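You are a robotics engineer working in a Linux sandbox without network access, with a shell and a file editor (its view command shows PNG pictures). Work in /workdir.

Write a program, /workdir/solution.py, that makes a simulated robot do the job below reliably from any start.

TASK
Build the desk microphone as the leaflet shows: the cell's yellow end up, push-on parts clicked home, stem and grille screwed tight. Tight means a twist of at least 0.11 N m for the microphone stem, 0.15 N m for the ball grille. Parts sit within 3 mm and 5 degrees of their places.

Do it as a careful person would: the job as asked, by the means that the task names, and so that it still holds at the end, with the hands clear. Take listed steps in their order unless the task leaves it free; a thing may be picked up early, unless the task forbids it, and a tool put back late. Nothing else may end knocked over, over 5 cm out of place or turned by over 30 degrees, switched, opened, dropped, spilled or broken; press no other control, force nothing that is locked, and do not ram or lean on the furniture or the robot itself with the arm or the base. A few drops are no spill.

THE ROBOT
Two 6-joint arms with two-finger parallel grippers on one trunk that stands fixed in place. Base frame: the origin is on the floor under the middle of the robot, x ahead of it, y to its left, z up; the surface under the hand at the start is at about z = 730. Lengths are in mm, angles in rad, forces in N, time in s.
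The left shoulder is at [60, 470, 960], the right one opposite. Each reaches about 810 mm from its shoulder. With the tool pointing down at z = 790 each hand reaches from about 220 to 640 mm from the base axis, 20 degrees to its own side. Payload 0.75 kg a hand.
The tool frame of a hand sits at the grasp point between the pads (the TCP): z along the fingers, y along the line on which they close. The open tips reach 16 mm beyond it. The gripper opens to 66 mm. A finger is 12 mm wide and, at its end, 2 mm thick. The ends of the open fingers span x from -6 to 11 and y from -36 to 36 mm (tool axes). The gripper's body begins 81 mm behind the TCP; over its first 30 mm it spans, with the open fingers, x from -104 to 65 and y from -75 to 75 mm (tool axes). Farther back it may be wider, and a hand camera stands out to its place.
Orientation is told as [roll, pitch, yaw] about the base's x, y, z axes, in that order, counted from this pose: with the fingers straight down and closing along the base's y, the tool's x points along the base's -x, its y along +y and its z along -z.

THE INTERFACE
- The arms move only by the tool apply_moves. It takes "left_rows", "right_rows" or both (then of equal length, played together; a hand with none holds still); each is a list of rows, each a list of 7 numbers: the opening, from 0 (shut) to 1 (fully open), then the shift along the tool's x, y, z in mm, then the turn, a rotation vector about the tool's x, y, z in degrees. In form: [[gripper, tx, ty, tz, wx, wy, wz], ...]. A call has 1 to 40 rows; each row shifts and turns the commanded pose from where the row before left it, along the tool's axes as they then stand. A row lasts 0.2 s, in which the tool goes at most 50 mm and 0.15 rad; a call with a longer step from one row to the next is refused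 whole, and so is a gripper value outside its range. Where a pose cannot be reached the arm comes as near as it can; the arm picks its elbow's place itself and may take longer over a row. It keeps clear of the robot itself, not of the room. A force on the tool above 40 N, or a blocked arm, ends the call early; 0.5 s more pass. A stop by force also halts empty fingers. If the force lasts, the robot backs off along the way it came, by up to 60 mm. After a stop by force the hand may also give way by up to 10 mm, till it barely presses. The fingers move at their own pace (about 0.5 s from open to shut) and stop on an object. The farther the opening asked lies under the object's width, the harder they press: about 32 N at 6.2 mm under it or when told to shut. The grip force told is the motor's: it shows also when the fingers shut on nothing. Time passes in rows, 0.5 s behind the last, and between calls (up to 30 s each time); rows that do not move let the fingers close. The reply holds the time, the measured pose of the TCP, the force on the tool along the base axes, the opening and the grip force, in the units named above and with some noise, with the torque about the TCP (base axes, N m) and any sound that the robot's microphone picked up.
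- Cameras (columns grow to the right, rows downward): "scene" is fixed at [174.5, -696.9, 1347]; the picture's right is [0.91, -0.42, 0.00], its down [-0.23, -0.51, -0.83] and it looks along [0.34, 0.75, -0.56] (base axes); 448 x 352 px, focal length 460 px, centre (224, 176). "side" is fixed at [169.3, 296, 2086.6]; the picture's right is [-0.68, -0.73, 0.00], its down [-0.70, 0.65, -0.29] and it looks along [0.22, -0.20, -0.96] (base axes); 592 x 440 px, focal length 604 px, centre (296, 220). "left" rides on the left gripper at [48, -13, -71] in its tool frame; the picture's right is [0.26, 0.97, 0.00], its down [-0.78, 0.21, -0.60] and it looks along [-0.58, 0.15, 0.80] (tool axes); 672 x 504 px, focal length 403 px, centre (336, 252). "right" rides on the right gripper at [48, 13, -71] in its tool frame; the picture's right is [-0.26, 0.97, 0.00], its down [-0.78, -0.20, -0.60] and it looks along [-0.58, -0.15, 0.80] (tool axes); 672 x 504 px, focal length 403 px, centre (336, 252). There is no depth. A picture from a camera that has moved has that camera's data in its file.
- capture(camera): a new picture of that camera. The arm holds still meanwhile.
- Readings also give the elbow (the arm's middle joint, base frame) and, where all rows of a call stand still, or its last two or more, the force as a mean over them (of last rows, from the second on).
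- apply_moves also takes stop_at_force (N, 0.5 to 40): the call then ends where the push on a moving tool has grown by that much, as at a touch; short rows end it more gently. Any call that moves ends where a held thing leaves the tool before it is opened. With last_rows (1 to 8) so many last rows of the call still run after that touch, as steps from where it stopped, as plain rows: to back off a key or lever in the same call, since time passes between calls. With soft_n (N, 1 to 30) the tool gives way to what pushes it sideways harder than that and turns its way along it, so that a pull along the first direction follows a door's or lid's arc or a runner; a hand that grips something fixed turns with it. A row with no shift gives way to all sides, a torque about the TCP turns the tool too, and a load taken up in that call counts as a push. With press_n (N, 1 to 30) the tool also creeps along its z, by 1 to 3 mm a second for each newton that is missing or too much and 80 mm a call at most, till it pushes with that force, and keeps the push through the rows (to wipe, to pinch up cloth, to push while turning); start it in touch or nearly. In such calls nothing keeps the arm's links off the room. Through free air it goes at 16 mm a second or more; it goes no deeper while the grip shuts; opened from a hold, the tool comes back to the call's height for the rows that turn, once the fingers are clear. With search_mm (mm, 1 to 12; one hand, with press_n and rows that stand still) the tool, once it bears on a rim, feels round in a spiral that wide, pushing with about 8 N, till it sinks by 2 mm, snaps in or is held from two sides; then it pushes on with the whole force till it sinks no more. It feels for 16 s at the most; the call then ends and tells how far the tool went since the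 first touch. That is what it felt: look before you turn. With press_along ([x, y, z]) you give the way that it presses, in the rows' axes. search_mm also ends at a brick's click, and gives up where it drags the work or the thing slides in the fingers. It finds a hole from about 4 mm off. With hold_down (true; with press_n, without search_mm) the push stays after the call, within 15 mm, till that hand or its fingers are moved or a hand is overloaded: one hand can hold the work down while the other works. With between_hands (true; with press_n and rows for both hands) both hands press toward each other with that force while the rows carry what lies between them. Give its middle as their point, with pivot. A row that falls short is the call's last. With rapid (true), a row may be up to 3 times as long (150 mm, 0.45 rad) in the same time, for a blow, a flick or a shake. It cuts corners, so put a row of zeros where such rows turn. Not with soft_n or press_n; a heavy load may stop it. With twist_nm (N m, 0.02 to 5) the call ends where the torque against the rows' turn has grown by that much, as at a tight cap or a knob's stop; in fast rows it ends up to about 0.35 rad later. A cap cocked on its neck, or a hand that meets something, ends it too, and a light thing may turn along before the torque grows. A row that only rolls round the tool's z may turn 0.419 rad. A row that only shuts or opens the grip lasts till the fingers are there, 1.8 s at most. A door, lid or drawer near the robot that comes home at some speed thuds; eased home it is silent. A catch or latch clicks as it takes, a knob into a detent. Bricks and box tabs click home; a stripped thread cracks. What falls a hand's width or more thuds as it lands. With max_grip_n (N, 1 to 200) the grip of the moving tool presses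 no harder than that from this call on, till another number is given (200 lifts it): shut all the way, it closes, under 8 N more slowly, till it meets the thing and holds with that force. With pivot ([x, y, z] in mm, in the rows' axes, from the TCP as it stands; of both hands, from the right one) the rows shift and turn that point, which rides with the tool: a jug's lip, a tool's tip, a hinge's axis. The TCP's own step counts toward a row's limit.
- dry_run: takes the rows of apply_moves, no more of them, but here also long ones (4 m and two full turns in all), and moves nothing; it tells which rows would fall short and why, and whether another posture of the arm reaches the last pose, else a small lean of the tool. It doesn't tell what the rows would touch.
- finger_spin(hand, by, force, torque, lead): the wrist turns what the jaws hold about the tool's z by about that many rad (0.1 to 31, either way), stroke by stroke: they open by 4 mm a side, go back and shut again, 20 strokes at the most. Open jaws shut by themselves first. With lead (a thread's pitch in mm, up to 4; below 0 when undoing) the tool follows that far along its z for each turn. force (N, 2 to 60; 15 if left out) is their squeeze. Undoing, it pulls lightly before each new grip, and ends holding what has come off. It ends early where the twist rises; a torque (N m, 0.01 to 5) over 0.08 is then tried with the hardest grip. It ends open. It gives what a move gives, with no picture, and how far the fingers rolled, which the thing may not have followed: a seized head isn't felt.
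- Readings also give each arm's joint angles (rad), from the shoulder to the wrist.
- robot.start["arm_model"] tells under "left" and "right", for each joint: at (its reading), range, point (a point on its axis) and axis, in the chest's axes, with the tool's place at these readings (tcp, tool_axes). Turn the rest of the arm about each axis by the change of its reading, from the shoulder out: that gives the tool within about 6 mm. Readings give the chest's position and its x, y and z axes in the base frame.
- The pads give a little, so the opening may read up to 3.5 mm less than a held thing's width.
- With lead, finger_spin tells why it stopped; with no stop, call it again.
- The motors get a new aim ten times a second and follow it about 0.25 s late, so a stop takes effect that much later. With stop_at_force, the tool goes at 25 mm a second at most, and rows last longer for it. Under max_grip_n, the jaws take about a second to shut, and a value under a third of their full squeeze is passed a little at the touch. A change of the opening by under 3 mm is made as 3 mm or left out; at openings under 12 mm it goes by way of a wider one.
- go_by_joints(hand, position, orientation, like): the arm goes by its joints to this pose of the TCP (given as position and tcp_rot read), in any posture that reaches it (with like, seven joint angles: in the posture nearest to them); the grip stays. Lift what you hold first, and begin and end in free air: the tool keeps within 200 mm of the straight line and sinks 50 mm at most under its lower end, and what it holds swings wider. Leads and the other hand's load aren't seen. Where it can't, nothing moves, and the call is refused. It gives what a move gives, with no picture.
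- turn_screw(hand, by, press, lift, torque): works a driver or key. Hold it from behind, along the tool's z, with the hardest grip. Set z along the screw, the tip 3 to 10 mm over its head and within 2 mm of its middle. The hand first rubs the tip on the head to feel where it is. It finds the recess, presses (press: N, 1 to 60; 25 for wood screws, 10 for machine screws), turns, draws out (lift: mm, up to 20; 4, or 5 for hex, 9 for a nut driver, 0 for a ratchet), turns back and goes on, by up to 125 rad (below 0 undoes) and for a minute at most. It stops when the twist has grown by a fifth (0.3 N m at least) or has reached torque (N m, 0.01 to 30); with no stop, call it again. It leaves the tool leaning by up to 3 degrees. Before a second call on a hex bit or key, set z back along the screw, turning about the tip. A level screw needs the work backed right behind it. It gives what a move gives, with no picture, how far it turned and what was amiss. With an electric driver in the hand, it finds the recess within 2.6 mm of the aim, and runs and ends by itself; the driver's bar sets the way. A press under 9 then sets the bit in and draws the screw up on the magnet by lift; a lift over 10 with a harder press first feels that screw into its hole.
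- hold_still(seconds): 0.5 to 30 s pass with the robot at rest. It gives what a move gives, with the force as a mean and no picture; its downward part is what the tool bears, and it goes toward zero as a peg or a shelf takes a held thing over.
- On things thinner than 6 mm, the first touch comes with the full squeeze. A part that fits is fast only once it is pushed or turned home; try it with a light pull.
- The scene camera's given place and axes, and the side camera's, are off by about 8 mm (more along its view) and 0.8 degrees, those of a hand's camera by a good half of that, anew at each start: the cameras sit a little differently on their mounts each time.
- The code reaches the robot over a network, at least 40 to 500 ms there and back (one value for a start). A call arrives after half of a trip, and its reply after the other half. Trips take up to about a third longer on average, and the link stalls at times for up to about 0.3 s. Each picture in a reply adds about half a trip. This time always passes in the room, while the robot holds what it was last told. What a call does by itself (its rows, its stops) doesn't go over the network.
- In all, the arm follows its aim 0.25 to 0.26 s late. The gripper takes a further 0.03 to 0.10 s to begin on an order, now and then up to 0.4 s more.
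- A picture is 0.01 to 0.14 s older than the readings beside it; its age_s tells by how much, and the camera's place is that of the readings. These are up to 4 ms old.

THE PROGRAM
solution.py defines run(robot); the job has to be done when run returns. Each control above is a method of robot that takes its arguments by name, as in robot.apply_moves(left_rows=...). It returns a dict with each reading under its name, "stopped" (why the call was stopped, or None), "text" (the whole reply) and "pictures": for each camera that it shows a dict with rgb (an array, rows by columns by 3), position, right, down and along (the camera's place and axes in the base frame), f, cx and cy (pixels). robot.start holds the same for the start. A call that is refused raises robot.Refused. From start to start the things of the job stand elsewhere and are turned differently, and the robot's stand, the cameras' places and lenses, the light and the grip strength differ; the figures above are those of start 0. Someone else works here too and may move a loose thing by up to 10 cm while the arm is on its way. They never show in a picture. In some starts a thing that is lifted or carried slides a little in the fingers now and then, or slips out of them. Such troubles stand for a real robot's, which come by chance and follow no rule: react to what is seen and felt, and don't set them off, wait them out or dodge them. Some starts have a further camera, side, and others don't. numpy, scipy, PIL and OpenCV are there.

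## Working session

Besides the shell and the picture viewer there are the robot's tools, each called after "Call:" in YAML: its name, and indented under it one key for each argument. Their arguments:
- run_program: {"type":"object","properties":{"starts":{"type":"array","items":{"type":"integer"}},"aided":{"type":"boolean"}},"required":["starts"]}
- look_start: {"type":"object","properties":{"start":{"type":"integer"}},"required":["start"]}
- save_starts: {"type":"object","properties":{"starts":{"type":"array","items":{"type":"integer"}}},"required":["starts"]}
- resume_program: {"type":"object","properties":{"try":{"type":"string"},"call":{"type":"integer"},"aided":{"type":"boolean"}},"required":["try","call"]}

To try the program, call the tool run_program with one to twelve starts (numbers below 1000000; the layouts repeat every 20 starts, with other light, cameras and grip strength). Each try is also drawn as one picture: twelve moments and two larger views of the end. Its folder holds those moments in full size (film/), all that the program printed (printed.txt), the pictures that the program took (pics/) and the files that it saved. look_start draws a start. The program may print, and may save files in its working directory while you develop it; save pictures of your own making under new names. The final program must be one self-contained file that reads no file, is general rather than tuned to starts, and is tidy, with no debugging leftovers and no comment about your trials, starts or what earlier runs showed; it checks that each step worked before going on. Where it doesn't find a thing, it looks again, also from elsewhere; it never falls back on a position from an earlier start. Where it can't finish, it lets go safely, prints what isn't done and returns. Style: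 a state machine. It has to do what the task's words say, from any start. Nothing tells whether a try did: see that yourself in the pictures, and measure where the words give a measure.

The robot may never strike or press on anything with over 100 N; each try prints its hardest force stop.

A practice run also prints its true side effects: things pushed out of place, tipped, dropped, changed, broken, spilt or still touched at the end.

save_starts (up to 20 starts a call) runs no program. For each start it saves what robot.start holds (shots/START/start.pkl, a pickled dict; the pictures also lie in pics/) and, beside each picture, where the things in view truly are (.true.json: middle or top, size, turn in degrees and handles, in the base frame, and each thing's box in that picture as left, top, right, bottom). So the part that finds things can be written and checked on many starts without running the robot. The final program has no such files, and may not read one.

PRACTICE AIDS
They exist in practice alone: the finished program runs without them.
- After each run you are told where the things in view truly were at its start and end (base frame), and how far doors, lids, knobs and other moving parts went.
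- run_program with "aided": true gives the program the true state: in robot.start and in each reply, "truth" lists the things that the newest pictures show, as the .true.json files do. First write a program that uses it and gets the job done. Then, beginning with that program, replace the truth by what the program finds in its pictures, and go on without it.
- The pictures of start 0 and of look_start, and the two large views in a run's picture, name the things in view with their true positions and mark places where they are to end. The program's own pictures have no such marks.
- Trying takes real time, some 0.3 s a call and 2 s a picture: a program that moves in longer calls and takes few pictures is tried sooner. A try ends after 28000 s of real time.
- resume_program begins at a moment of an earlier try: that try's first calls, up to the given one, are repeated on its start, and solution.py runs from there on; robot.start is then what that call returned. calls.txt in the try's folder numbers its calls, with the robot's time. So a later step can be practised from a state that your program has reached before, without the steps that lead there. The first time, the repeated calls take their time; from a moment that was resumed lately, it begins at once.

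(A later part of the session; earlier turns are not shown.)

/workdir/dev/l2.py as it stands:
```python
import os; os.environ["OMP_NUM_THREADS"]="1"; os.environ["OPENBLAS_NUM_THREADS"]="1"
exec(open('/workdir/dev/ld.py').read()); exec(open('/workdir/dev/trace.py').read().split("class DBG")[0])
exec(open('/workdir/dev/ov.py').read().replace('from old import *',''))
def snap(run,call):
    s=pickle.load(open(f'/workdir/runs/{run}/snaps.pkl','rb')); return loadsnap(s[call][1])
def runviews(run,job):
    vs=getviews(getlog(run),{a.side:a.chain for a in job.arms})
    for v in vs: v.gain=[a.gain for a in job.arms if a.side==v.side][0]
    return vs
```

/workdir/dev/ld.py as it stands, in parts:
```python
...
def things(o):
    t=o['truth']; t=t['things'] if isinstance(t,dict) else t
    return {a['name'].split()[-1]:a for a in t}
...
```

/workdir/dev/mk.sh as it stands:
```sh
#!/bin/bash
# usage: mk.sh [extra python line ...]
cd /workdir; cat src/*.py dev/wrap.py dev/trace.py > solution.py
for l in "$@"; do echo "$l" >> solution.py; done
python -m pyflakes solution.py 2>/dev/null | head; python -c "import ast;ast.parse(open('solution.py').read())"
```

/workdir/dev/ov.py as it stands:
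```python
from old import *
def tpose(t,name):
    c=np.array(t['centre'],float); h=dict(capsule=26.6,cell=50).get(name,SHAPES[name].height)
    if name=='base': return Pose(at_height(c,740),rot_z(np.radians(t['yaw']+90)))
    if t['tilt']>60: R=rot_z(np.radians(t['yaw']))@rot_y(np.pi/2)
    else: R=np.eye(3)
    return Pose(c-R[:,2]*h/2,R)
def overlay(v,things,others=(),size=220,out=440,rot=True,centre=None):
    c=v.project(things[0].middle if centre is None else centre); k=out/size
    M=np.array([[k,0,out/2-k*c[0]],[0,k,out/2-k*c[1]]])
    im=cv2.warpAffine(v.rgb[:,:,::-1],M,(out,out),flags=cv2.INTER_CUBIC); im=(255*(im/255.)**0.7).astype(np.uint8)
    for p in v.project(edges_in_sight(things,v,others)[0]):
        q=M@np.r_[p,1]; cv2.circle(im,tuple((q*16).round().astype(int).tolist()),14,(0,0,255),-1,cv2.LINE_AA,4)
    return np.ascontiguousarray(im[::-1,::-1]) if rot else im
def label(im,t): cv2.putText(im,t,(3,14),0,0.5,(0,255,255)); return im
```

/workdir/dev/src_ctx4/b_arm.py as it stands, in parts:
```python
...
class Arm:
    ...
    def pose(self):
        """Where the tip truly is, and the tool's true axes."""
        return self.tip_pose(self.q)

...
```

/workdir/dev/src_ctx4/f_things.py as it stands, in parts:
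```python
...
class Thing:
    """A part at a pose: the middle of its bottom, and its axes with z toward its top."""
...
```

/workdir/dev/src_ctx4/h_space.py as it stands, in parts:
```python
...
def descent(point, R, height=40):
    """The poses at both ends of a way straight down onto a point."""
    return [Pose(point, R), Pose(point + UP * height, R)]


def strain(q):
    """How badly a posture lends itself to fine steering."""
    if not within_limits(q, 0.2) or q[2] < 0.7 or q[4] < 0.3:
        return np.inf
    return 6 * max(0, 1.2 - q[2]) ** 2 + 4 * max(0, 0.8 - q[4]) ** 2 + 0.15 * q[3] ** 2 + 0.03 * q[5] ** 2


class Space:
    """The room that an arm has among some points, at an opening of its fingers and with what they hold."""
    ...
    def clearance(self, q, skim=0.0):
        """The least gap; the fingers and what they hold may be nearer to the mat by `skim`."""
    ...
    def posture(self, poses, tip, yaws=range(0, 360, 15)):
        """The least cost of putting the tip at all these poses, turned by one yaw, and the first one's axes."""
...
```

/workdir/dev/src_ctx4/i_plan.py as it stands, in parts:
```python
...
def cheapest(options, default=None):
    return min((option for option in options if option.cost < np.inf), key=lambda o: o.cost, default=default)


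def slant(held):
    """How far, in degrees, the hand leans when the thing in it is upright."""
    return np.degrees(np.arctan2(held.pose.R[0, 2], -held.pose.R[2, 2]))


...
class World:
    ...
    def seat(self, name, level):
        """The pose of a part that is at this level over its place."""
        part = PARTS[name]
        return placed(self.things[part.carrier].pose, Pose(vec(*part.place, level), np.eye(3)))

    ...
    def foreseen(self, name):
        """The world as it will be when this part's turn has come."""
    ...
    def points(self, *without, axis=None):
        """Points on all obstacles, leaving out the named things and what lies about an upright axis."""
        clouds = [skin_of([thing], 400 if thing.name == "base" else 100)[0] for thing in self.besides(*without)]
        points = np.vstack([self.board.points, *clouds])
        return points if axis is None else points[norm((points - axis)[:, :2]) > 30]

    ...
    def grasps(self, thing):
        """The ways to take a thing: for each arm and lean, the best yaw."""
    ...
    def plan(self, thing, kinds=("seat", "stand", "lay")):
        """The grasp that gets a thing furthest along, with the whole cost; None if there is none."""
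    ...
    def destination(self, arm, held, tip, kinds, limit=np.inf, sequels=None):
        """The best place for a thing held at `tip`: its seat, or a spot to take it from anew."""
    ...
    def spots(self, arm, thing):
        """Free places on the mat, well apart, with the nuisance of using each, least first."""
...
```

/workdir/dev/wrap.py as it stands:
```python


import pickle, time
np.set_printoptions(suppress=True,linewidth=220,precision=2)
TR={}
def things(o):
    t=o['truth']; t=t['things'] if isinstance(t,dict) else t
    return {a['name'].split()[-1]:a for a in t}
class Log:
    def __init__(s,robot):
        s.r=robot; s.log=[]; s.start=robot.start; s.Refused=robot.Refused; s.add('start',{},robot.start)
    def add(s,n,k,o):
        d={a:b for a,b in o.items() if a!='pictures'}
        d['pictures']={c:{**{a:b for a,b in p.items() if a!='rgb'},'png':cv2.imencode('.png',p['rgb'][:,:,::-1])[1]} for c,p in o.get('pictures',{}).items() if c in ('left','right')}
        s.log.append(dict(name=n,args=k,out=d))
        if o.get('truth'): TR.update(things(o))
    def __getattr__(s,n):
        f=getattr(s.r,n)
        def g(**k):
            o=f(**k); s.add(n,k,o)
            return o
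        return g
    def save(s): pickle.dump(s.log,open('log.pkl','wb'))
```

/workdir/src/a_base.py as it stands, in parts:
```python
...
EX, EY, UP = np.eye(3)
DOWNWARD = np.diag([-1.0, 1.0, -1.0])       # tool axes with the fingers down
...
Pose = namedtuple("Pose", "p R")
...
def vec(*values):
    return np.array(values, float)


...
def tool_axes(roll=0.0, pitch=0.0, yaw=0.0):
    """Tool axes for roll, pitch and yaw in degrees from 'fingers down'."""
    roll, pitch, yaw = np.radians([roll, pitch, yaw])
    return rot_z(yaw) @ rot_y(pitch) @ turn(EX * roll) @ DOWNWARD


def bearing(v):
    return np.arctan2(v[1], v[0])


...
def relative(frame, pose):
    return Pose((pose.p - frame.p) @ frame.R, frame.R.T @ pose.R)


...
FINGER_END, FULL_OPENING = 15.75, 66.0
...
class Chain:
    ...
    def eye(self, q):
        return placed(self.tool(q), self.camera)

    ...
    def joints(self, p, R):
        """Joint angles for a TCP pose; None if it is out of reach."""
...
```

Call:
run_program:
  starts: [101,102,103,104,105,106,107]

```text
start 101: the program ran to its end; ended at 1229 s after 993 calls; force stops 0; side effects: none; picture: runs/044_start101/film.png
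truly, at the start (base frame, mm): microphone cell middle [501.0, -209.0, 765.0], turned -35.0 degrees; channel colour ring middle [339.0, -434.0, 745.0], turned 14.0 degrees; gain wheel knob middle [424.0, 266.0, 748.0], turned -56.0 degrees; talk button cap middle [378.0, 150.0, 748.0], turned 151.0 degrees; microphone stem middle [535.0, 208.0, 750.0], turned -117.0 degrees; microphone barrel middle [303.0, 257.0, 756.0], turned -4.0 degrees; ball grille middle [315.0, -235.0, 768.0], turned -74.0 degrees; microphone capsule middle [293.0, -88.0, 753.0], turned 137.0 degrees; microphone base middle [423.0, -100.0, 758.0], turned -90.0 degrees; microphone work board middle [478.0, -100.0, 750.0], turned -90.0 degrees; microphone leaflet middle [642.0, -100.0, 873.0], turned -90.0 degrees
truly, at the end (base frame, mm): microphone cell middle [340.0, 64.0, 893.0], turned 100.0 degrees; channel colour ring middle [339.0, 63.0, 889.0], turned -140.0 degrees; gain wheel knob middle [301.0, 25.0, 774.0], turned 19.0 degrees; talk button cap middle [356.0, 12.0, 773.0], turned 151.0 degrees; microphone stem middle [340.0, 63.0, 800.0], turned 82.0 degrees; microphone barrel middle [340.0, 63.0, 868.0], turned -49.0 degrees; ball grille middle [341.0, 64.0, 922.0], turned 19.0 degrees
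The microphone is built.

start 102: the program ran to its end; ended at 1077 s after 830 calls; force stops 0; side effects: none; picture: runs/044_start102/film.png
truly, at the start (base frame, mm): microphone cell middle [324.0, -19.0, 765.0], turned -107.0 degrees; channel colour ring middle [319.0, -293.0, 745.0], turned -103.0 degrees; gain wheel knob middle [525.0, 195.0, 748.0], turned 148.0 degrees; talk button cap middle [409.0, 322.0, 748.0], turned 71.0 degrees; microphone stem middle [305.0, 279.0, 750.0], turned -114.0 degrees; microphone barrel middle [400.0, 251.0, 756.0], turned -81.0 degrees; ball grille middle [543.0, -322.0, 768.0], turned 130.0 degrees; microphone capsule middle [464.0, -160.0, 753.0], turned -147.0 degrees; microphone base middle [423.0, -50.0, 758.0], turned -90.0 degrees; microphone work board middle [478.0, -50.0, 750.0], turned -90.0 degrees; microphone leaflet middle [642.0, -50.0, 873.0], turned -90.0 degrees
truly, at the end (base frame, mm): microphone cell middle [296.0, 52.0, 893.0], turned 165.0 degrees; channel colour ring middle [296.0, 52.0, 889.0], turned 131.0 degrees; gain wheel knob middle [243.0, 59.0, 774.0], turned 27.0 degrees; talk button cap middle [265.0, 8.0, 773.0], turned -110.0 degrees; microphone stem middle [296.0, 52.0, 800.0], turned -42.0 degrees; microphone barrel middle [296.0, 52.0, 868.0], turned -107.0 degrees; ball grille middle [296.0, 53.0, 922.0], turned 118.0 degrees; microphone capsule middle [296.0, 53.0, 918.0], turned -166.0 degrees
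The microphone is built.

start 103: the program ran to its end; ended at 1404 s after 1028 calls; force stops 0; side effects: none; picture: runs/044_start103/film.png
truly, at the start (base frame, mm): microphone cell middle [360.0, -150.0, 765.0], turned 176.0 degrees; channel colour ring middle [468.0, -262.0, 745.0], turned 94.0 degrees; gain wheel knob middle [487.0, 57.0, 748.0], turned -53.0 degrees; talk button cap middle [364.0, -74.0, 748.0], turned 66.0 degrees; microphone stem middle [353.0, 307.0, 750.0], turned -121.0 degrees; microphone barrel middle [442.0, 128.0, 756.0], turned 8.0 degrees; ball grille middle [556.0, -270.0, 768.0], turned 96.0 degrees; microphone capsule middle [510.0, -390.0, 753.0], turned -26.0 degrees; microphone base middle [473.0, -50.0, 758.0], turned -90.0 degrees; microphone work board middle [528.0, -50.0, 750.0], turned -90.0 degrees; microphone leaflet middle [692.0, -50.0, 873.0], turned -90.0 degrees
truly, at the end (base frame, mm): microphone cell middle [355.0, 52.0, 893.0], turned 128.0 degrees; channel colour ring middle [355.0, 52.0, 889.0], turned -31.0 degrees; gain wheel knob middle [304.0, 69.0, 774.0], turned -140.0 degrees; talk button cap middle [317.0, 14.0, 773.0], turned 83.0 degrees; microphone stem middle [355.0, 52.0, 800.0], turned 4.0 degrees; microphone barrel middle [355.0, 52.0, 868.0], turned -103.0 degrees; ball grille middle [355.0, 52.0, 922.0], turned 161.0 degrees
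The microphone is built.

start 104: the program ran to its end; ended at 1412 s after 855 calls; force stops 0; side effects: none; picture: runs/044_start104/film.png
truly, at the start (base frame, mm): microphone cell middle [467.0, 22.0, 765.0], turned -74.0 degrees; channel colour ring middle [387.0, -350.0, 745.0], turned 45.0 degrees; gain wheel knob middle [451.0, 276.0, 748.0], turned 14.0 degrees; talk button cap middle [457.0, 225.0, 748.0], turned 69.0 degrees; microphone stem middle [420.0, 82.0, 750.0], turned 119.0 degrees; microphone barrel middle [321.0, 233.0, 756.0], turned 45.0 degrees; ball grille middle [431.0, -449.0, 768.0], turned -84.0 degrees; microphone capsule middle [291.0, -384.0, 753.0], turned 120.0 degrees; microphone base middle [423.0, -100.0, 758.0], turned -90.0 degrees; microphone work board middle [478.0, -100.0, 750.0], turned -90.0 degrees; microphone leaflet middle [642.0, -100.0, 873.0], turned -90.0 degrees
truly, at the end (base frame, mm): microphone cell middle [303.0, 41.0, 894.0], turned -62.0 degrees; channel colour ring middle [304.0, 42.0, 890.0], turned -49.0 degrees; gain wheel knob middle [272.0, -4.0, 774.0], turned -76.0 degrees; talk button cap middle [328.0, -7.0, 773.0], turned 101.0 degrees; microphone stem middle [303.0, 40.0, 800.0], turned 22.0 degrees; microphone barrel middle [303.0, 41.0, 868.0], turned 98.0 degrees; ball grille middle [303.0, 42.0, 923.0], turned -113.0 degrees; microphone capsule middle [303.0, 41.0, 919.0], turned -50.0 degrees
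The microphone is built.

start 105: the program ran to its end; ended at 904 s after 862 calls; force stops 0; side effects: none; picture: runs/044_start105/film.png
truly, at the start (base frame, mm): microphone cell middle [315.0, -240.0, 765.0], turned 123.0 degrees; channel colour ring middle [496.0, -143.0, 745.0], turned -10.0 degrees; gain wheel knob middle [401.0, 316.0, 748.0], turned 76.0 degrees; talk button cap middle [350.0, -128.0, 748.0], turned -48.0 degrees; microphone stem middle [352.0, 328.0, 750.0], turned 140.0 degrees; microphone barrel middle [321.0, 139.0, 756.0], turned -126.0 degrees; ball grille middle [466.0, -317.0, 768.0], turned -21.0 degrees; microphone capsule middle [416.0, -125.0, 753.0], turned -9.0 degrees; microphone base middle [423.0, 0.0, 758.0], turned -90.0 degrees; microphone work board middle [478.0, 0.0, 750.0], turned -90.0 degrees; microphone leaflet middle [642.0, 0.0, 873.0], turned -90.0 degrees
truly, at the end (base frame, mm): microphone cell middle [315.0, -240.0, 765.0], turned 122.0 degrees; channel colour ring middle [496.0, -143.0, 745.0], turned -10.0 degrees; gain wheel knob middle [258.0, 68.0, 774.0], turned 2.0 degrees; talk button cap middle [262.0, 12.0, 773.0], turned -17.0 degrees; microphone stem middle [375.0, 224.0, 751.0], turned 149.0 degrees; microphone barrel middle [269.0, 210.0, 783.0], turned 1.0 degrees; ball grille middle [466.0, -317.0, 768.0], turned -21.0 degrees; microphone capsule middle [416.0, -125.0, 753.0], turned -10.0 degrees
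Stopped because the stem takes too many tries. Not done: stem, barrel, cell, ring, capsule, grille.

start 106: the program ran to its end; ended at 943 s after 783 calls; force stops 0; side effects: none; picture: runs/044_start106/film.png
truly, at the start (base frame, mm): microphone cell middle [458.0, -102.0, 765.0], turned 99.0 degrees; channel colour ring middle [382.0, -187.0, 745.0], turned 142.0 degrees; gain wheel knob middle [457.0, 441.0, 748.0], turned 125.0 degrees; talk button cap middle [564.0, 356.0, 748.0], turned -31.0 degrees; microphone stem middle [440.0, 348.0, 750.0], turned -59.0 degrees; microphone barrel middle [516.0, 258.0, 756.0], turned -11.0 degrees; ball grille middle [531.0, -271.0, 768.0], turned 171.0 degrees; microphone capsule middle [554.0, -118.0, 753.0], turned -31.0 degrees; microphone base middle [473.0, 100.0, 758.0], turned -90.0 degrees; microphone work board middle [528.0, 100.0, 750.0], turned -90.0 degrees; microphone leaflet middle [692.0, 100.0, 873.0], turned -90.0 degrees
truly, at the end (base frame, mm): microphone cell middle [356.0, 74.0, 893.0], turned 164.0 degrees; channel colour ring middle [357.0, 73.0, 890.0], turned -86.0 degrees; gain wheel knob middle [310.0, 101.0, 774.0], turned 96.0 degrees; talk button cap middle [310.0, 45.0, 773.0], turned -61.0 degrees; microphone stem middle [356.0, 72.0, 800.0], turned 6.0 degrees; microphone barrel middle [356.0, 73.0, 868.0], turned -41.0 degrees; ball grille middle [357.0, 74.0, 922.0], turned 175.0 degrees; microphone base middle [334.0, 73.0, 758.0], turned -91.0 degrees
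The microphone is built.

start 107: the program ran to its end; ended at 1158 s after 837 calls; force stops 0; side effects: none; picture: runs/044_start107/film.png
truly, at the start (base frame, mm): microphone cell middle [273.0, -244.0, 765.0], turned -122.0 degrees; channel colour ring middle [443.0, -199.0, 745.0], turned 25.0 degrees; gain wheel knob middle [414.0, 202.0, 748.0], turned -179.0 degrees; talk button cap middle [380.0, 450.0, 748.0], turned 30.0 degrees; microphone stem middle [318.0, 461.0, 750.0], turned -161.0 degrees; microphone barrel middle [278.0, 253.0, 756.0], turned -166.0 degrees; ball grille middle [297.0, -23.0, 768.0], turned -120.0 degrees; microphone capsule middle [282.0, -139.0, 753.0], turned -119.0 degrees; microphone base middle [373.0, 100.0, 758.0], turned -90.0 degrees; microphone work board middle [428.0, 100.0, 750.0], turned -90.0 degrees; microphone leaflet middle [592.0, 100.0, 873.0], turned -90.0 degrees
truly, at the end (base frame, mm): microphone cell middle [280.0, 103.0, 893.0], turned 168.0 degrees; channel colour ring middle [280.0, 104.0, 889.0], turned 161.0 degrees; gain wheel knob middle [231.0, 127.0, 774.0], turned 48.0 degrees; talk button cap middle [235.0, 72.0, 773.0], turned -29.0 degrees; microphone stem middle [279.0, 103.0, 800.0], turned 81.0 degrees; microphone barrel middle [279.0, 103.0, 868.0], turned 36.0 degrees; ball grille middle [280.0, 104.0, 922.0], turned 163.0 degrees; microphone capsule middle [280.0, 104.0, 918.0], turned 141.0 degrees; microphone base middle [257.0, 101.0, 758.0], turned -86.0 degrees
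The microphone is built.
```

```bash
cd /workdir; ls runs/044_start105 runs/044_start105/pics | head -30; ls runs/044_start105/pics | wc -l; sed -n '1,3p;330,400p' runs/044_start105/calls.txt | cut -c1-160; dev/mk.sh
```

```text
runs/044_start105:
calls.txt
film
film.png
pics
printed.txt
solution.py

runs/044_start105/pics:
000_left.json
000_left.png
000_right.json
000_right.png
000_scene.json
000_scene.png
000_side.json
000_side.png
010_left.json
010_left.png
012_left.json
012_left.png
015_left.json
015_left.png
017_left.json
017_left.png
020_left.json
020_left.png
022_left.json
022_left.png
024_left.json
248
1 0.8 s apply_moves
2 1.6 s go_by_joints
3 4.3 s apply_moves
330 410.5 s apply_moves
331 411.4 s apply_moves
332 412.2 s apply_moves
333 413.0 s apply_moves
334 413.8 s apply_moves
335 414.6 s apply_moves
336 415.3 s apply_moves
337 416.3 s apply_moves
338 416.4 s capture
339 418.1 s apply_moves
340 419.3 s apply_moves
341 419.3 s capture
342 420.5 s apply_moves
343 421.3 s apply_moves
344 422.1 s apply_moves
345 422.9 s apply_moves
346 423.6 s apply_moves
347 424.5 s apply_moves
348 425.3 s apply_moves
349 426.0 s apply_moves
350 426.8 s apply_moves
351 427.6 s apply_moves
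352 428.4 s apply_moves
353 429.1 s apply_moves
354 429.9 s apply_moves
355 430.9 s apply_moves
356 431.9 s apply_moves
357 433.2 s apply_moves
358 434.3 s apply_moves
359 435.9 s apply_moves
360 436.0 s capture
361 437.6 s apply_moves
362 437.7 s capture
363 440.4 s apply_moves
364 442.0 s apply_moves
365 443.0 s apply_moves
366 443.8 s apply_moves
367 444.5 s apply_moves
368 445.3 s apply_moves
369 446.1 s apply_moves
370 446.8 s apply_moves
371 447.8 s apply_moves
372 448.6 s apply_moves
373 449.4 s apply_moves
374 450.1 s apply_moves
375 450.9 s apply_moves
376 451.9 s apply_moves
377 451.9 s capture
378 453.5 s apply_moves
379 454.7 s apply_moves
380 454.8 s capture
381 456.4 s apply_moves
382 457.2 s apply_moves
383 457.9 s apply_moves
384 458.7 s apply_moves
385 459.5 s apply_moves
386 460.3 s apply_moves
387 461.0 s apply_moves
388 461.8 s apply_moves
389 462.6 s apply_moves
390 463.4 s apply_moves
391 464.1 s apply_moves
392 464.9 s apply_moves
393 465.7 s apply_moves
394 466.5 s apply_moves
395 467.4 s apply_moves
396 468.4 s apply_moves
397 469.8 s apply_moves
398 470.9 s apply_moves
399 472.2 s apply_moves
400 472.3 s capture
```

View /workdir/runs/044_start105/film.png

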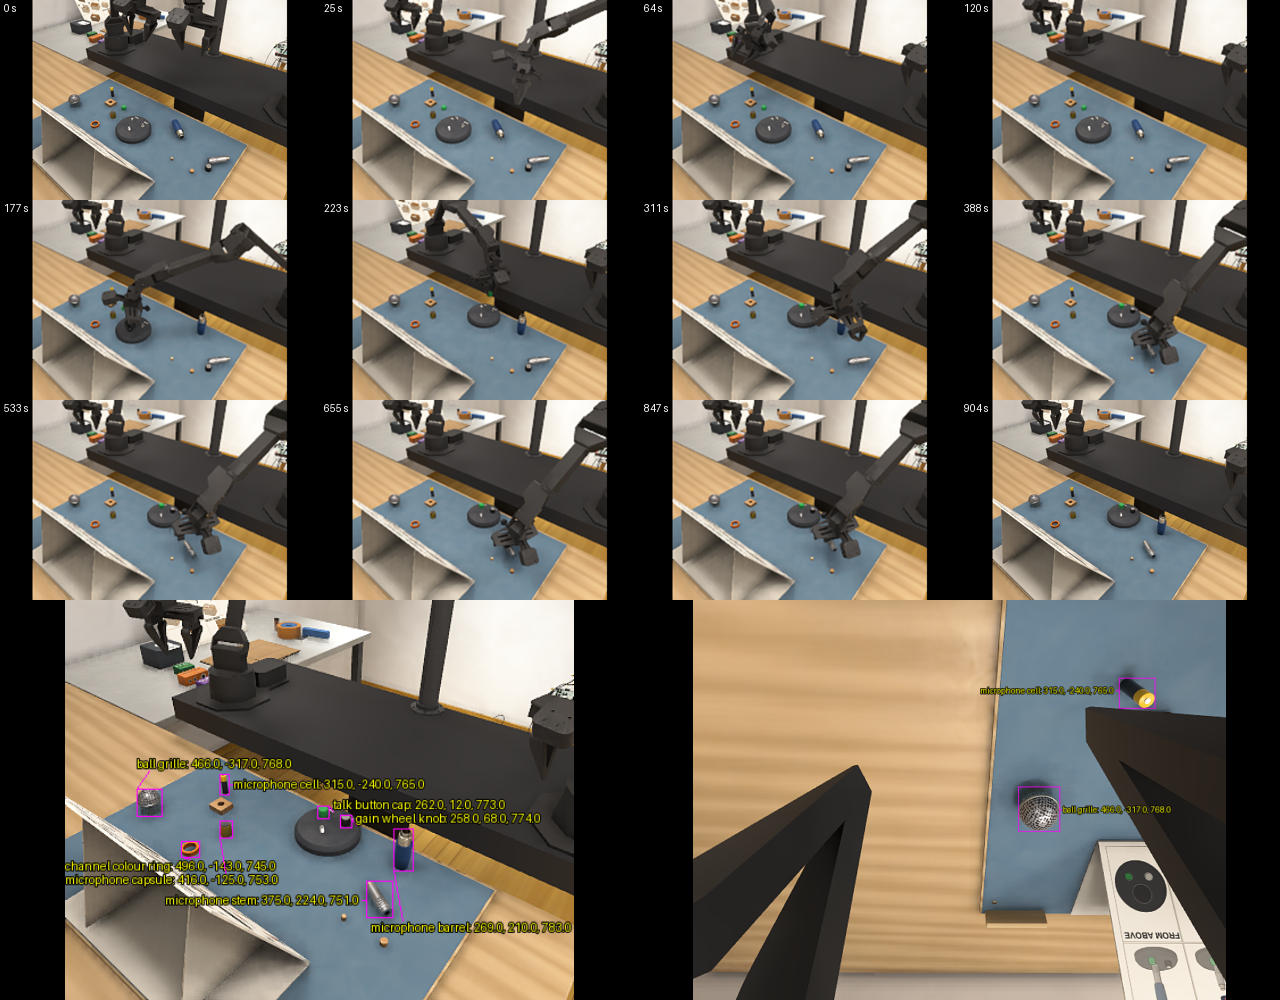

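Call:
run_program:
  starts: [105]
  aided: true

```text
start 105: the program ran to its end; ended at 915 s after 879 calls; force stops 0; side effects: none; picture: runs/045_start105/film.png
truly, at the start (base frame, mm): microphone cell middle [315.0, -240.0, 765.0], turned 123.0 degrees; channel colour ring middle [496.0, -143.0, 745.0], turned -10.0 degrees; gain wheel knob middle [401.0, 316.0, 748.0], turned 76.0 degrees; talk button cap middle [350.0, -128.0, 748.0], turned -48.0 degrees; microphone stem middle [352.0, 328.0, 750.0], turned 140.0 degrees; microphone barrel middle [321.0, 139.0, 756.0], turned -126.0 degrees; ball grille middle [466.0, -317.0, 768.0], turned -21.0 degrees; microphone capsule middle [416.0, -125.0, 753.0], turned -9.0 degrees; microphone base middle [423.0, 0.0, 758.0], turned -90.0 degrees; microphone work board middle [478.0, 0.0, 750.0], turned -90.0 degrees; microphone leaflet middle [642.0, 0.0, 873.0], turned -90.0 degrees
truly, at the end (base frame, mm): microphone cell middle [315.0, -240.0, 765.0], turned 122.0 degrees; channel colour ring middle [496.0, -143.0, 745.0], turned -10.0 degrees; gain wheel knob middle [255.0, 48.0, 774.0], turned 76.0 degrees; talk button cap middle [278.0, -3.0, 773.0], turned 11.0 degrees; microphone stem middle [371.0, 224.0, 751.0], turned 150.0 degrees; microphone barrel middle [268.0, 209.0, 783.0], turned 0.0 degrees; ball grille middle [466.0, -317.0, 768.0], turned -21.0 degrees; microphone capsule middle [416.0, -125.0, 753.0], turned -10.0 degrees
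Stopped because the stem takes too many tries. Not done: stem, barrel, cell, ring, capsule, grille.
```

```bash
cd /workdir; dev/sum.sh 045; grep -n "plan\|dest\|berth\|==" runs/045_start105/dbg.txt | cut -c1-170 | sed -n 1,75p
```

```text
--- 045_start105
| barrel@60: F D | @95: drag | cap@123: F O C | knob@174: F O C | stem@226: F D F D F D F D F D F D F D F D F D F D F D F D F D F D F D F D F D F D
   END cap:z+0 knob:z+0 stem:z-49,t90 barrel:z-85,xy-103-15 cell:z-128 ring:z-144 capsule:z-165 grille:z-154,xy+95-541
1:   0 == calibrate  t=0
2:  60 == identify  t=89
13:  60 == choose  t=89
14:  60   berth [310.   39.9 765.3] from [444.7  -6.2 765.3] 
15:  60 == fetch barrel t=89
16:  60   plan barrel left cost 3.6 lean 28 open 48 q [0.66 0.61 1.85 0.63 0.82 1.01] 
22:  79 == carry barrel t=140
23:  79   dest stand [268.  204.  792.3] cost 3.3 slant -61 
24:  79 == set_down barrel t=140
29:  95 == choose barrel t=161
30:  95 == drag  t=161
35: 123 == choose  t=196
36: 123 == fetch cap t=196
37: 123   plan cap right cost 0.8 lean 0 open 38 q [0.83 0.63 1.69 0.14 0.79 0.64] 
43: 142 == carry cap t=220
44: 142   dest seat [278.6  -9.1 774.5] cost 0.8 slant 1 
45: 142 == offer cap t=220
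52: 169 == check cap t=245
55: 174 == choose cap t=250
56: 174 == fetch knob t=250
57: 174   plan knob left cost 1.8 lean 20 open 38 q [0.34 0.66 1.72 0.15 1.08 0.41] 
63: 191 == carry knob t=273
64: 191   dest seat [255.9  42.8 775. ] cost 0.8 slant 21 
65: 191 == offer knob t=273
72: 221 == check knob t=305
75: 226 == choose knob t=312
76: 226 == fetch stem t=312
77: 226   plan stem left cost 12.3 lean 19 open 37 q [ 0.52  0.53  1.98 -0.16  0.97 -0.2 ] 
83: 243 == carry stem t=330
84: 243   dest lay [364.  204.  752.5] cost 12.2 slant 109 
85: 243 == set_down stem t=330
90: 260 == choose stem t=348
91: 260 == fetch stem t=348
92: 260   plan stem left cost 12.4 lean 19 open 37 q [0.56 0.57 1.91 0.44 0.74 1.15] 
98: 278 == carry stem t=365
99: 278   dest lay [364.  204.  752.5] cost 12.2 slant 113 
100: 278 == set_down stem t=365
105: 297 == choose stem t=382
106: 297 == fetch stem t=382
107: 297   plan stem left cost 12.4 lean 19 open 37 q [0.55 0.57 1.92 0.44 0.73 1.14] 
113: 315 == carry stem t=400
114: 315   dest lay [364.  204.  752.5] cost 12.2 slant 109 
115: 315 == set_down stem t=400
120: 331 == choose stem t=413
121: 331 == fetch stem t=413
122: 331   plan stem left cost 12.4 lean 19 open 37 q [0.55 0.57 1.91 0.44 0.74 1.14] 
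128: 348 == carry stem t=430
129: 348   dest lay [364.  204.  752.5] cost 12.2 slant 109 
130: 348 == set_down stem t=430
135: 364 == choose stem t=444
136: 364 == fetch stem t=444
137: 364   plan stem left cost 12.4 lean 19 open 37 q [0.55 0.57 1.91 0.44 0.74 1.14] 
143: 381 == carry stem t=460
144: 381   dest lay [364.  204.  752.5] cost 12.2 slant 113 
145: 381 == set_down stem t=460
150: 400 == choose stem t=477
151: 400 == fetch stem t=477
152: 400   plan stem left cost 12.4 lean 19 open 37 q [0.55 0.57 1.91 0.44 0.73 1.14] 
158: 417 == carry stem t=494
159: 417   dest lay [364.  204.  752.5] cost 12.2 slant 110 
160: 417 == set_down stem t=494
165: 434 == choose stem t=508
166: 434 == fetch stem t=508
167: 434   plan stem left cost 12.4 lean 19 open 37 q [0.55 0.57 1.91 0.44 0.74 1.14] 
173: 452 == carry stem t=526
174: 452   dest lay [364.  204.  752.5] cost 12.2 slant 108 
175: 452 == set_down stem t=526
180: 468 == choose stem t=539
181: 468 == fetch stem t=539
182: 468   plan stem left cost 12.4 lean 19 open 37 q [0.55 0.57 1.91 0.44 0.74 1.15] 
188: 490 == carry stem t=560
189: 490   dest lay [364.  204.  752.5] cost 12.2 slant 110 
190: 490 == set_down stem t=560
195: 506 == choose stem t=573
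196: 506 == fetch stem t=573
```

```bash
cd /workdir; cat > /tmp/p1.py <<'E'
exec(open('/workdir/dev/l2.py').read())
job=snap('045_start105',260); w=job.world
print('stud',w.stud,'berth',w.berth,'builder',w.builder.side)
for t in w.things.values(): print(t.name,t.middle)
th=w.things['stem']; arm=w.arms[0]
for nu,spot in w.spots(arm,th):
    f=w.foreseen('stem'); t=Thing('stem',Pose(spot,np.eye(3)))
    g=cheapest(f.grasps(t)); s=f.plan(t,['seat'])
    g0=[round(x.cost,1) for x in f.grasps(t)][:2]
    print(round(nu,1),spot,g0,s and s.cost)
# seat
for arm in w.arms:
  for fn in (w,w.foreseen('stem')):
    point=fn.seat('stem',29+51).p
    space=Space(arm.chain,fn.points('stem',axis=point),37)
    tip=vec(.5,0,FINGER_END-6)
    print(arm.side,point,space.posture(descent(point,DOWNWARD,17),tip)[0])
    for y in range(0,360,30):
        R=tool_axes(yaw=y); q=arm.chain.joints(point-R@tip,R); q2=arm.chain.joints(point+17*UP-R@tip,R)
        if q is not None and q2 is not None and arm.side=='left': print('  ',y,q,round(strain(q),1),round(strain(q2),1),round(space.clearance(q,35),1))
E
python /tmp/p1.py
```

```text
stud [308.   35.8 764.3] berth [310.   39.9 765.3] builder left
base [288.   26.7 752.3]
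grille [ 462.4 -323.3  768.4]
ring [ 494.8 -149.   745. ]
cell [ 313.7 -245.   763.4]
capsule [ 414.5 -131.3  753. ]
barrel [267.7 203.6 785.6]
cap [277.8  -8.8 773.3]
knob [254.5  42.1 774.3]
stem [372.6 216.4 751.7]
0.1 [364. 204. 740.] [np.float64(0.0), np.float64(0.7)] 0.002057722595574413
0.3 [364. 156. 740.] [np.float64(0.0), np.float64(0.7)] 0.0017034027499435388
0.4 [352. 252. 740.] [np.float64(0.0), np.float64(0.7)] 0.012178347595638758
0.6 [316. 288. 740.] [np.float64(0.1), np.float64(0.8)] 0.07812269163455605
0.6 [400. 120. 740.] [np.float64(0.0), np.float64(0.7)] 0.0017054091029798254
0.7 [268. 300. 740.] [np.float64(0.2), np.float64(0.9)] 0.18449479032262775
0.7 [364. 300. 740.] [np.float64(0.0), np.float64(0.7)] 0.026891442557759496
1.2 [448. 120. 740.] [np.float64(0.0), np.float64(0.7)] 0.001950812767244319
1.2 [508. 324. 740.] [np.float64(0.0), np.float64(0.7)] 0.001600466350213744
1.2 [400. 240. 740.] [np.float64(0.0), np.float64(0.7)] 0.0016505660063840745
1.3 [316. 156. 740.] [np.float64(0.0), np.float64(0.7)] 0.0017719076365895151
1.6 [508. 276. 740.] [np.float64(0.0), np.float64(0.7)] 0.01324991224556919
1.6 [484. 228. 740.] [np.float64(0.0), np.float64(0.7)] 0.00225900905792483
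1.6 [412. 168. 740.] [np.float64(0.0), np.float64(0.7)] 0.0021179123311094467
1.6 [412. 324. 740.] [np.float64(0.0), np.float64(0.7)] 0.0030525018753321774
1.7 [256. 144. 740.] [np.float64(0.0), np.float64(0.7)] 0.0072279456545867446
1.8 [436.  72. 740.] [np.float64(0.2), np.float64(0.9)] 0.1596089142410159
2.0 [460. 324. 740.] [np.float64(0.0), np.float64(0.7)] 0.001645667756266876
2.1 [304. 240. 740.] [np.float64(0.1), np.float64(0.8)] 0.11718536312377154
2.2 [484. 156. 740.] [np.float64(0.0), np.float64(0.7)] 0.0047539253844020146
2.2 [556. 324. 740.] [np.float64(0.0), np.float64(0.7)] 0.0016147375764861598
2.8 [484.  84. 740.] [np.float64(1.0), np.float64(1.7)] 1.0104830520395232
2.9 [436.  24. 740.] [inf, inf] None
3.1 [556. 276. 740.] [np.float64(0.4), np.float64(1.1)] 0.3608616226113689
left [308.   35.8 820.3] 0.0008737695307655209
   0 [ 1.1  0.7  1.4 -0.1  1.1  1. ] 0.0 0.0 33.0
   30 [ 1.1  0.7  1.4 -0.1  1.1  1.5] 0.1 0.1 33.2
   60 [ 1.1  0.7  1.4 -0.1  1.1  2.1] 0.1 0.1 31.6
   90 [ 1.1  0.7  1.4 -0.1  1.1  2.6] 0.2 0.2 34.2
   120 [ 1.1  0.7  1.4 -0.1  1.1  3.1] inf inf 31.7
   150 [ 1.1  0.7  1.4 -0.1  1.1 -2.7] 0.2 0.2 34.9
   180 [ 1.1  0.7  1.4 -0.1  1.1 -2.1] 0.1 0.1 33.0
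   210 [ 1.1  0.7  1.4 -0.1  1.1 -1.6] 0.1 0.1 40.5
   240 [ 1.1  0.7  1.4 -0.1  1.1 -1.1] 0.0 0.0 31.6
   270 [ 1.1  0.7  1.4 -0.1  1.1 -0.6] 0.0 0.0 34.4
   300 [ 1.1  0.7  1.4 -0.1  1.1 -0. ] 0.0 0.0 31.5
   330 [ 1.1  0.7  1.4 -0.1  1.1  0.5] 0.0 0.0 34.9
left [310.   39.9 820.3] 0.0008931048543601947
   0 [ 1.1  0.6  1.4 -0.1  1.1  1. ] 0.0 0.0 33.0
   30 [ 1.1  0.6  1.4 -0.1  1.1  1.5] 0.1 0.1 33.2
   60 [ 1.1  0.6  1.4 -0.1  1.1  2. ] 0.1 0.1 31.6
   90 [ 1.1  0.6  1.4 -0.1  1.1  2.6] 0.2 0.2 34.2
   120 [ 1.1  0.6  1.4 -0.1  1.1  3.1] inf inf 31.7
   150 [ 1.1  0.6  1.4 -0.1  1.1 -2.7] 0.2 0.2 34.9
   180 [ 1.1  0.6  1.4 -0.1  1.1 -2.1] 0.1 0.1 33.0
   210 [ 1.1  0.6  1.4 -0.1  1.1 -1.6] 0.1 0.1 40.5
   240 [ 1.1  0.6  1.4 -0.1  1.1 -1.1] 0.0 0.0 31.6
   270 [ 1.1  0.6  1.4 -0.1  1.1 -0.6] 0.0 0.0 34.4
   300 [ 1.1  0.6  1.4 -0.1  1.1 -0. ] 0.0 0.0 31.5
   330 [ 1.1  0.6  1.4 -0.1  1.1  0.5] 0.0 0.0 34.9
right [308.   35.8 820.3] 0.5312591321890127
right [310.   39.9 820.3] 0.697513046565134
```

```bash
cd /workdir; cat > /tmp/p1.py <<'E'
exec(open('/workdir/dev/l2.py').read())
np.set_printoptions(precision=2)
for c in (226,260):
  job=snap('045_start105',c); w=job.world
  th=w.things['stem']; print(th.middle,th.pose.R[:,2],np.degrees(bearing(th.pose.R[:,2])))
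  for g in w.grasps(th):
    if g.arm.side!='left' or g.opening<35: continue
    held=Thing('stem',relative(Pose(g.point-g.R@g.tip,g.R),th.pose))
    lean=np.degrees(np.arccos(-g.R[2,2]))
    print(g.arm.side,round(lean),round(g.cost,1),end=' ')
    if g.cost<np.inf:
        print('slant',round(slant(held)),[ (p.kind,round(p.cost,1)) for p in (w.destination(g.arm,held,g.tip,[k]) for k in ('stand','lay'))],g.arm.chain.joints(g.point-g.R@g.tip,g.R))
    else: print()
  arm=w.arms[0]; sp=Space(arm.chain,w.points('stem'),37); pt=th.point(52); tip=vec(3,0,FINGER_END-5)
  for lean in (19,28,40,-40):
    for e in (1,-1):
      R=tool_axes(pitch=lean,yaw=np.degrees(bearing(th.pose.R[:,2]*e)))
      for h in (0,40):
        q=arm.chain.joints(pt+h*UP-R@tip,R); print(lean,e,h,q,round(strain(q),1),round(sp.clearance(q,35),1))
E
python /tmp/p1.py
```

```text
[352.55 321.47 752.06] [-0.75  0.66 -0.  ] 138.9105091558616
left 19 inf 
left 19 0.1 slant 109 [(None, inf), ('lay', np.float64(12.2))] [ 0.52  0.53  1.98 -0.16  0.97 -0.2 ]
left 28 inf 
left 28 0.3 slant 118 [(None, inf), ('lay', np.float64(12.2))] [ 0.53  0.63  1.84 -0.18  1.16 -0.18]
left 40 inf 
left 40 0.6 slant 130 [(None, inf), ('lay', np.float64(12.3))] [ 0.55  0.76  1.67 -0.19  1.41 -0.17]
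left 40 inf 
left 40 inf 
left 0 inf 
left 0 0.3 slant 90 [(None, inf), ('lay', np.float64(12.2))] [ 0.47  0.37  2.24 -0.07  0.54 -0.31]
19 1 0 [0.39 0.29 2.51 1.22 0.13 1.48] inf 27.0
19 1 40 [0.39 0.13 2.5  0.46 0.23 2.25] inf 30.7
19 -1 0 [ 0.52  0.53  1.97 -0.16  0.97 -0.2 ] 0.0 40.7
19 -1 40 [ 0.52  0.43  1.97 -0.15  1.08 -0.21] 0.0 56.3
28 1 0 [0.34 0.32 2.6  2.38 0.3  0.28] inf 12.0
28 1 40 [0.34 0.13 2.61 1.76 0.2  0.91] inf 22.0
28 -1 0 [ 0.53  0.63  1.84 -0.17  1.17 -0.18] 0.0 40.4
28 -1 40 [ 0.53  0.53  1.85 -0.17  1.26 -0.19] 0.0 56.3
40 1 0 [ 0.27  0.42  2.7   2.58  0.69 -0.02] inf 4.4
40 1 40 [0.27 0.2  2.72 2.43 0.52 0.17] inf 4.4
40 -1 0 [ 0.55  0.76  1.67 -0.19  1.42 -0.17] 0.0 21.9
40 -1 40 [ 0.55  0.67  1.68 -0.19  1.5  -0.18] 0.0 49.0
-40 1 0 [ 0.55  0.74  1.69 -0.19  1.41  2.98] inf 20.6
-40 1 40 [ 0.55  0.65  1.7  -0.19  1.49  2.97] inf 46.4
-40 -1 0 [ 0.28  0.4   2.69  2.58  0.66 -3.13] inf 22.1
-40 -1 40 [ 0.28  0.19  2.71  2.41  0.5  -2.94] inf 34.1
[372.62 216.43 751.68] [-0.5  -0.87 -0.  ] -120.00000000000001
left 19 inf 
left 19 0.2 slant 109 [(None, inf), ('lay', np.float64(12.2))] [0.56 0.57 1.91 0.44 0.74 1.15]
left 28 inf 
left 28 0.3 slant 118 [(None, inf), ('lay', np.float64(12.2))] [0.48 0.6  1.9  0.63 0.82 0.93]
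left 40 inf 
left 40 0.7 slant 130 [(None, inf), ('lay', np.float64(12.2))] [0.39 0.68 1.87 0.82 0.96 0.71]
left 40 2.1 slant -130 [(None, inf), ('lay', np.float64(12.5))] [ 0.4   0.67  1.88  0.83  0.96 -2.42]
left 40 inf 
left 0 0.7 slant -90 [(None, inf), ('lay', np.float64(12.2))] [ 0.74  0.55  1.87 -0.07  0.73 -1.42]
left 0 0.6 slant 90 [(None, inf), ('lay', np.float64(12.2))] [ 0.72  0.55  1.88 -0.07  0.73  1.71]
19 1 0 [ 0.9   0.62  1.79 -0.47  0.9  -0.98] 0.1 3.3
19 1 40 [ 0.9   0.53  1.79 -0.45  0.99 -1.02] 0.1 28.5
19 -1 0 [0.55 0.56 1.91 0.44 0.75 1.15] 0.1 32.0
19 -1 40 [0.55 0.46 1.9  0.39 0.84 1.22] 0.1 42.6
28 1 0 [ 0.96  0.68  1.73 -0.6   1.02 -0.84] 0.1 2.1
28 1 40 [ 0.96  0.58  1.74 -0.58  1.1  -0.9 ] 0.1 26.4
28 -1 0 [0.48 0.6  1.9  0.63 0.82 0.93] 0.1 38.7
28 -1 40 [0.48 0.5  1.9  0.58 0.9  1.01] 0.1 45.7
40 1 0 [ 1.03  0.77  1.65 -0.73  1.2  -0.72] 0.1 -1.6
40 1 40 [ 1.03  0.68  1.66 -0.71  1.26 -0.77] 0.1 24.3
40 -1 0 [0.39 0.67 1.87 0.82 0.96 0.71] 0.1 21.6
40 -1 40 [0.39 0.57 1.89 0.78 1.02 0.79] 0.1 49.8
-40 1 0 [ 0.4   0.66  1.88  0.82  0.96 -2.42] 0.3 8.6
-40 1 40 [ 0.4   0.56  1.89  0.78  1.02 -2.33] 0.3 34.4
-40 -1 0 [ 1.02  0.76  1.66 -0.73  1.2   2.41] 0.3 2.1
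-40 -1 40 [ 1.02  0.66  1.67 -0.72  1.26  2.36] 0.2 24.3
```

```bash
cd /workdir; cat dev/plansim.py
```

```text
from ov import *
class FA:
    def __init__(s,side):
        s.side=side; s.chain=Chain(side); s.width=66; s.held=None; s.q=left_or_mirrored(s,*PARK)
def truth_world(s):
    T=static_truth(s); b=np.array(T['base']['centre'][:2]).round()
    B=Board.__new__(Board); B.leaflet=b+(123,0)
    B.inset=np.minimum(np.minimum(GRID[...,0]-(b[0]-210),b[0]+320-GRID[...,0]),380-abs(GRID[...,1]-b[1]))
    B.fittings=np.array([[b[0]-60+i,b[1]-190+j,z] for i in range(-18,19,4) for j in range(-18,19,4) for z in (740,750,760)],float)
    sheet = np.stack(np.meshgrid(np.arange(-225, 226, 15) - B.leaflet[1], np.arange(0, 301, 15)), -1).reshape(-1, 2)
    trunk = list(itertools.product([TRUNK_FRONT], range(-600, 601, 15), TRUNK_LEVELS))
    B.points = np.vstack([B.fittings, sheet_points(B.leaflet[0], sheet), trunk])
    W=World([FA('left'),FA('right')],B)
    for n in ['base',*PARTS]:
        if n in T: W.things[n]=Thing(n,tpose(T[n],n))
    return W
def carry(W,n,kinds):
    t0=time.time(); t=W.things[n]; g=W.plan(t,kinds)
    if g is None: print('   ',n,'NO PLAN'); return None
    held=Thing(n,relative(Pose(g.point-g.R@g.tip,g.R),t.pose)); pl=W.destination(g.arm,held,g.tip,kinds)
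    q=g.arm.chain.joints(g.point-g.R@g.tip,g.R); q2=g.arm.chain.joints(pl.point-pl.R@g.tip,pl.R)
    W.things[n]=Thing(n,placed(Pose(pl.point-pl.R@g.tip,pl.R),held.pose))
    s=f'{n}:{g.arm.side[0]}{np.degrees(np.arccos(-g.R[2,2])):.0f}>{pl.kind}'+(f'{pl.point[:2].round()}' if pl.kind!='seat' else '')+f' c{g.cost:.1f} t{time.time()-t0:.1f}'
    print('   ',s, q,q2) if V else print(s,end=' | ')
    return pl.kind
V=len(sys.argv)>2
if __name__=='__main__':
  for s in eval(sys.argv[1]):
    W=truth_world(s); W.choose_berth(); print('\n',s,'stud',W.stud[:2].round(),'->',W.berth[:2].round(),[round(norm((W.berth-a.chain.shoulder)[:2])) for a in W.arms])
    for k in range(6):
        n=W.blocker()
        if not n or not carry(W,n,('stand','lay')): break
    W=W.foreseen('cap'); print('DRAG',end=' ')
    for n in PARTS:
        for k in range(4):
            r=carry(W,n,('seat','stand','lay'))
            if r in (None,'seat'): break
        W.mount(n)
```

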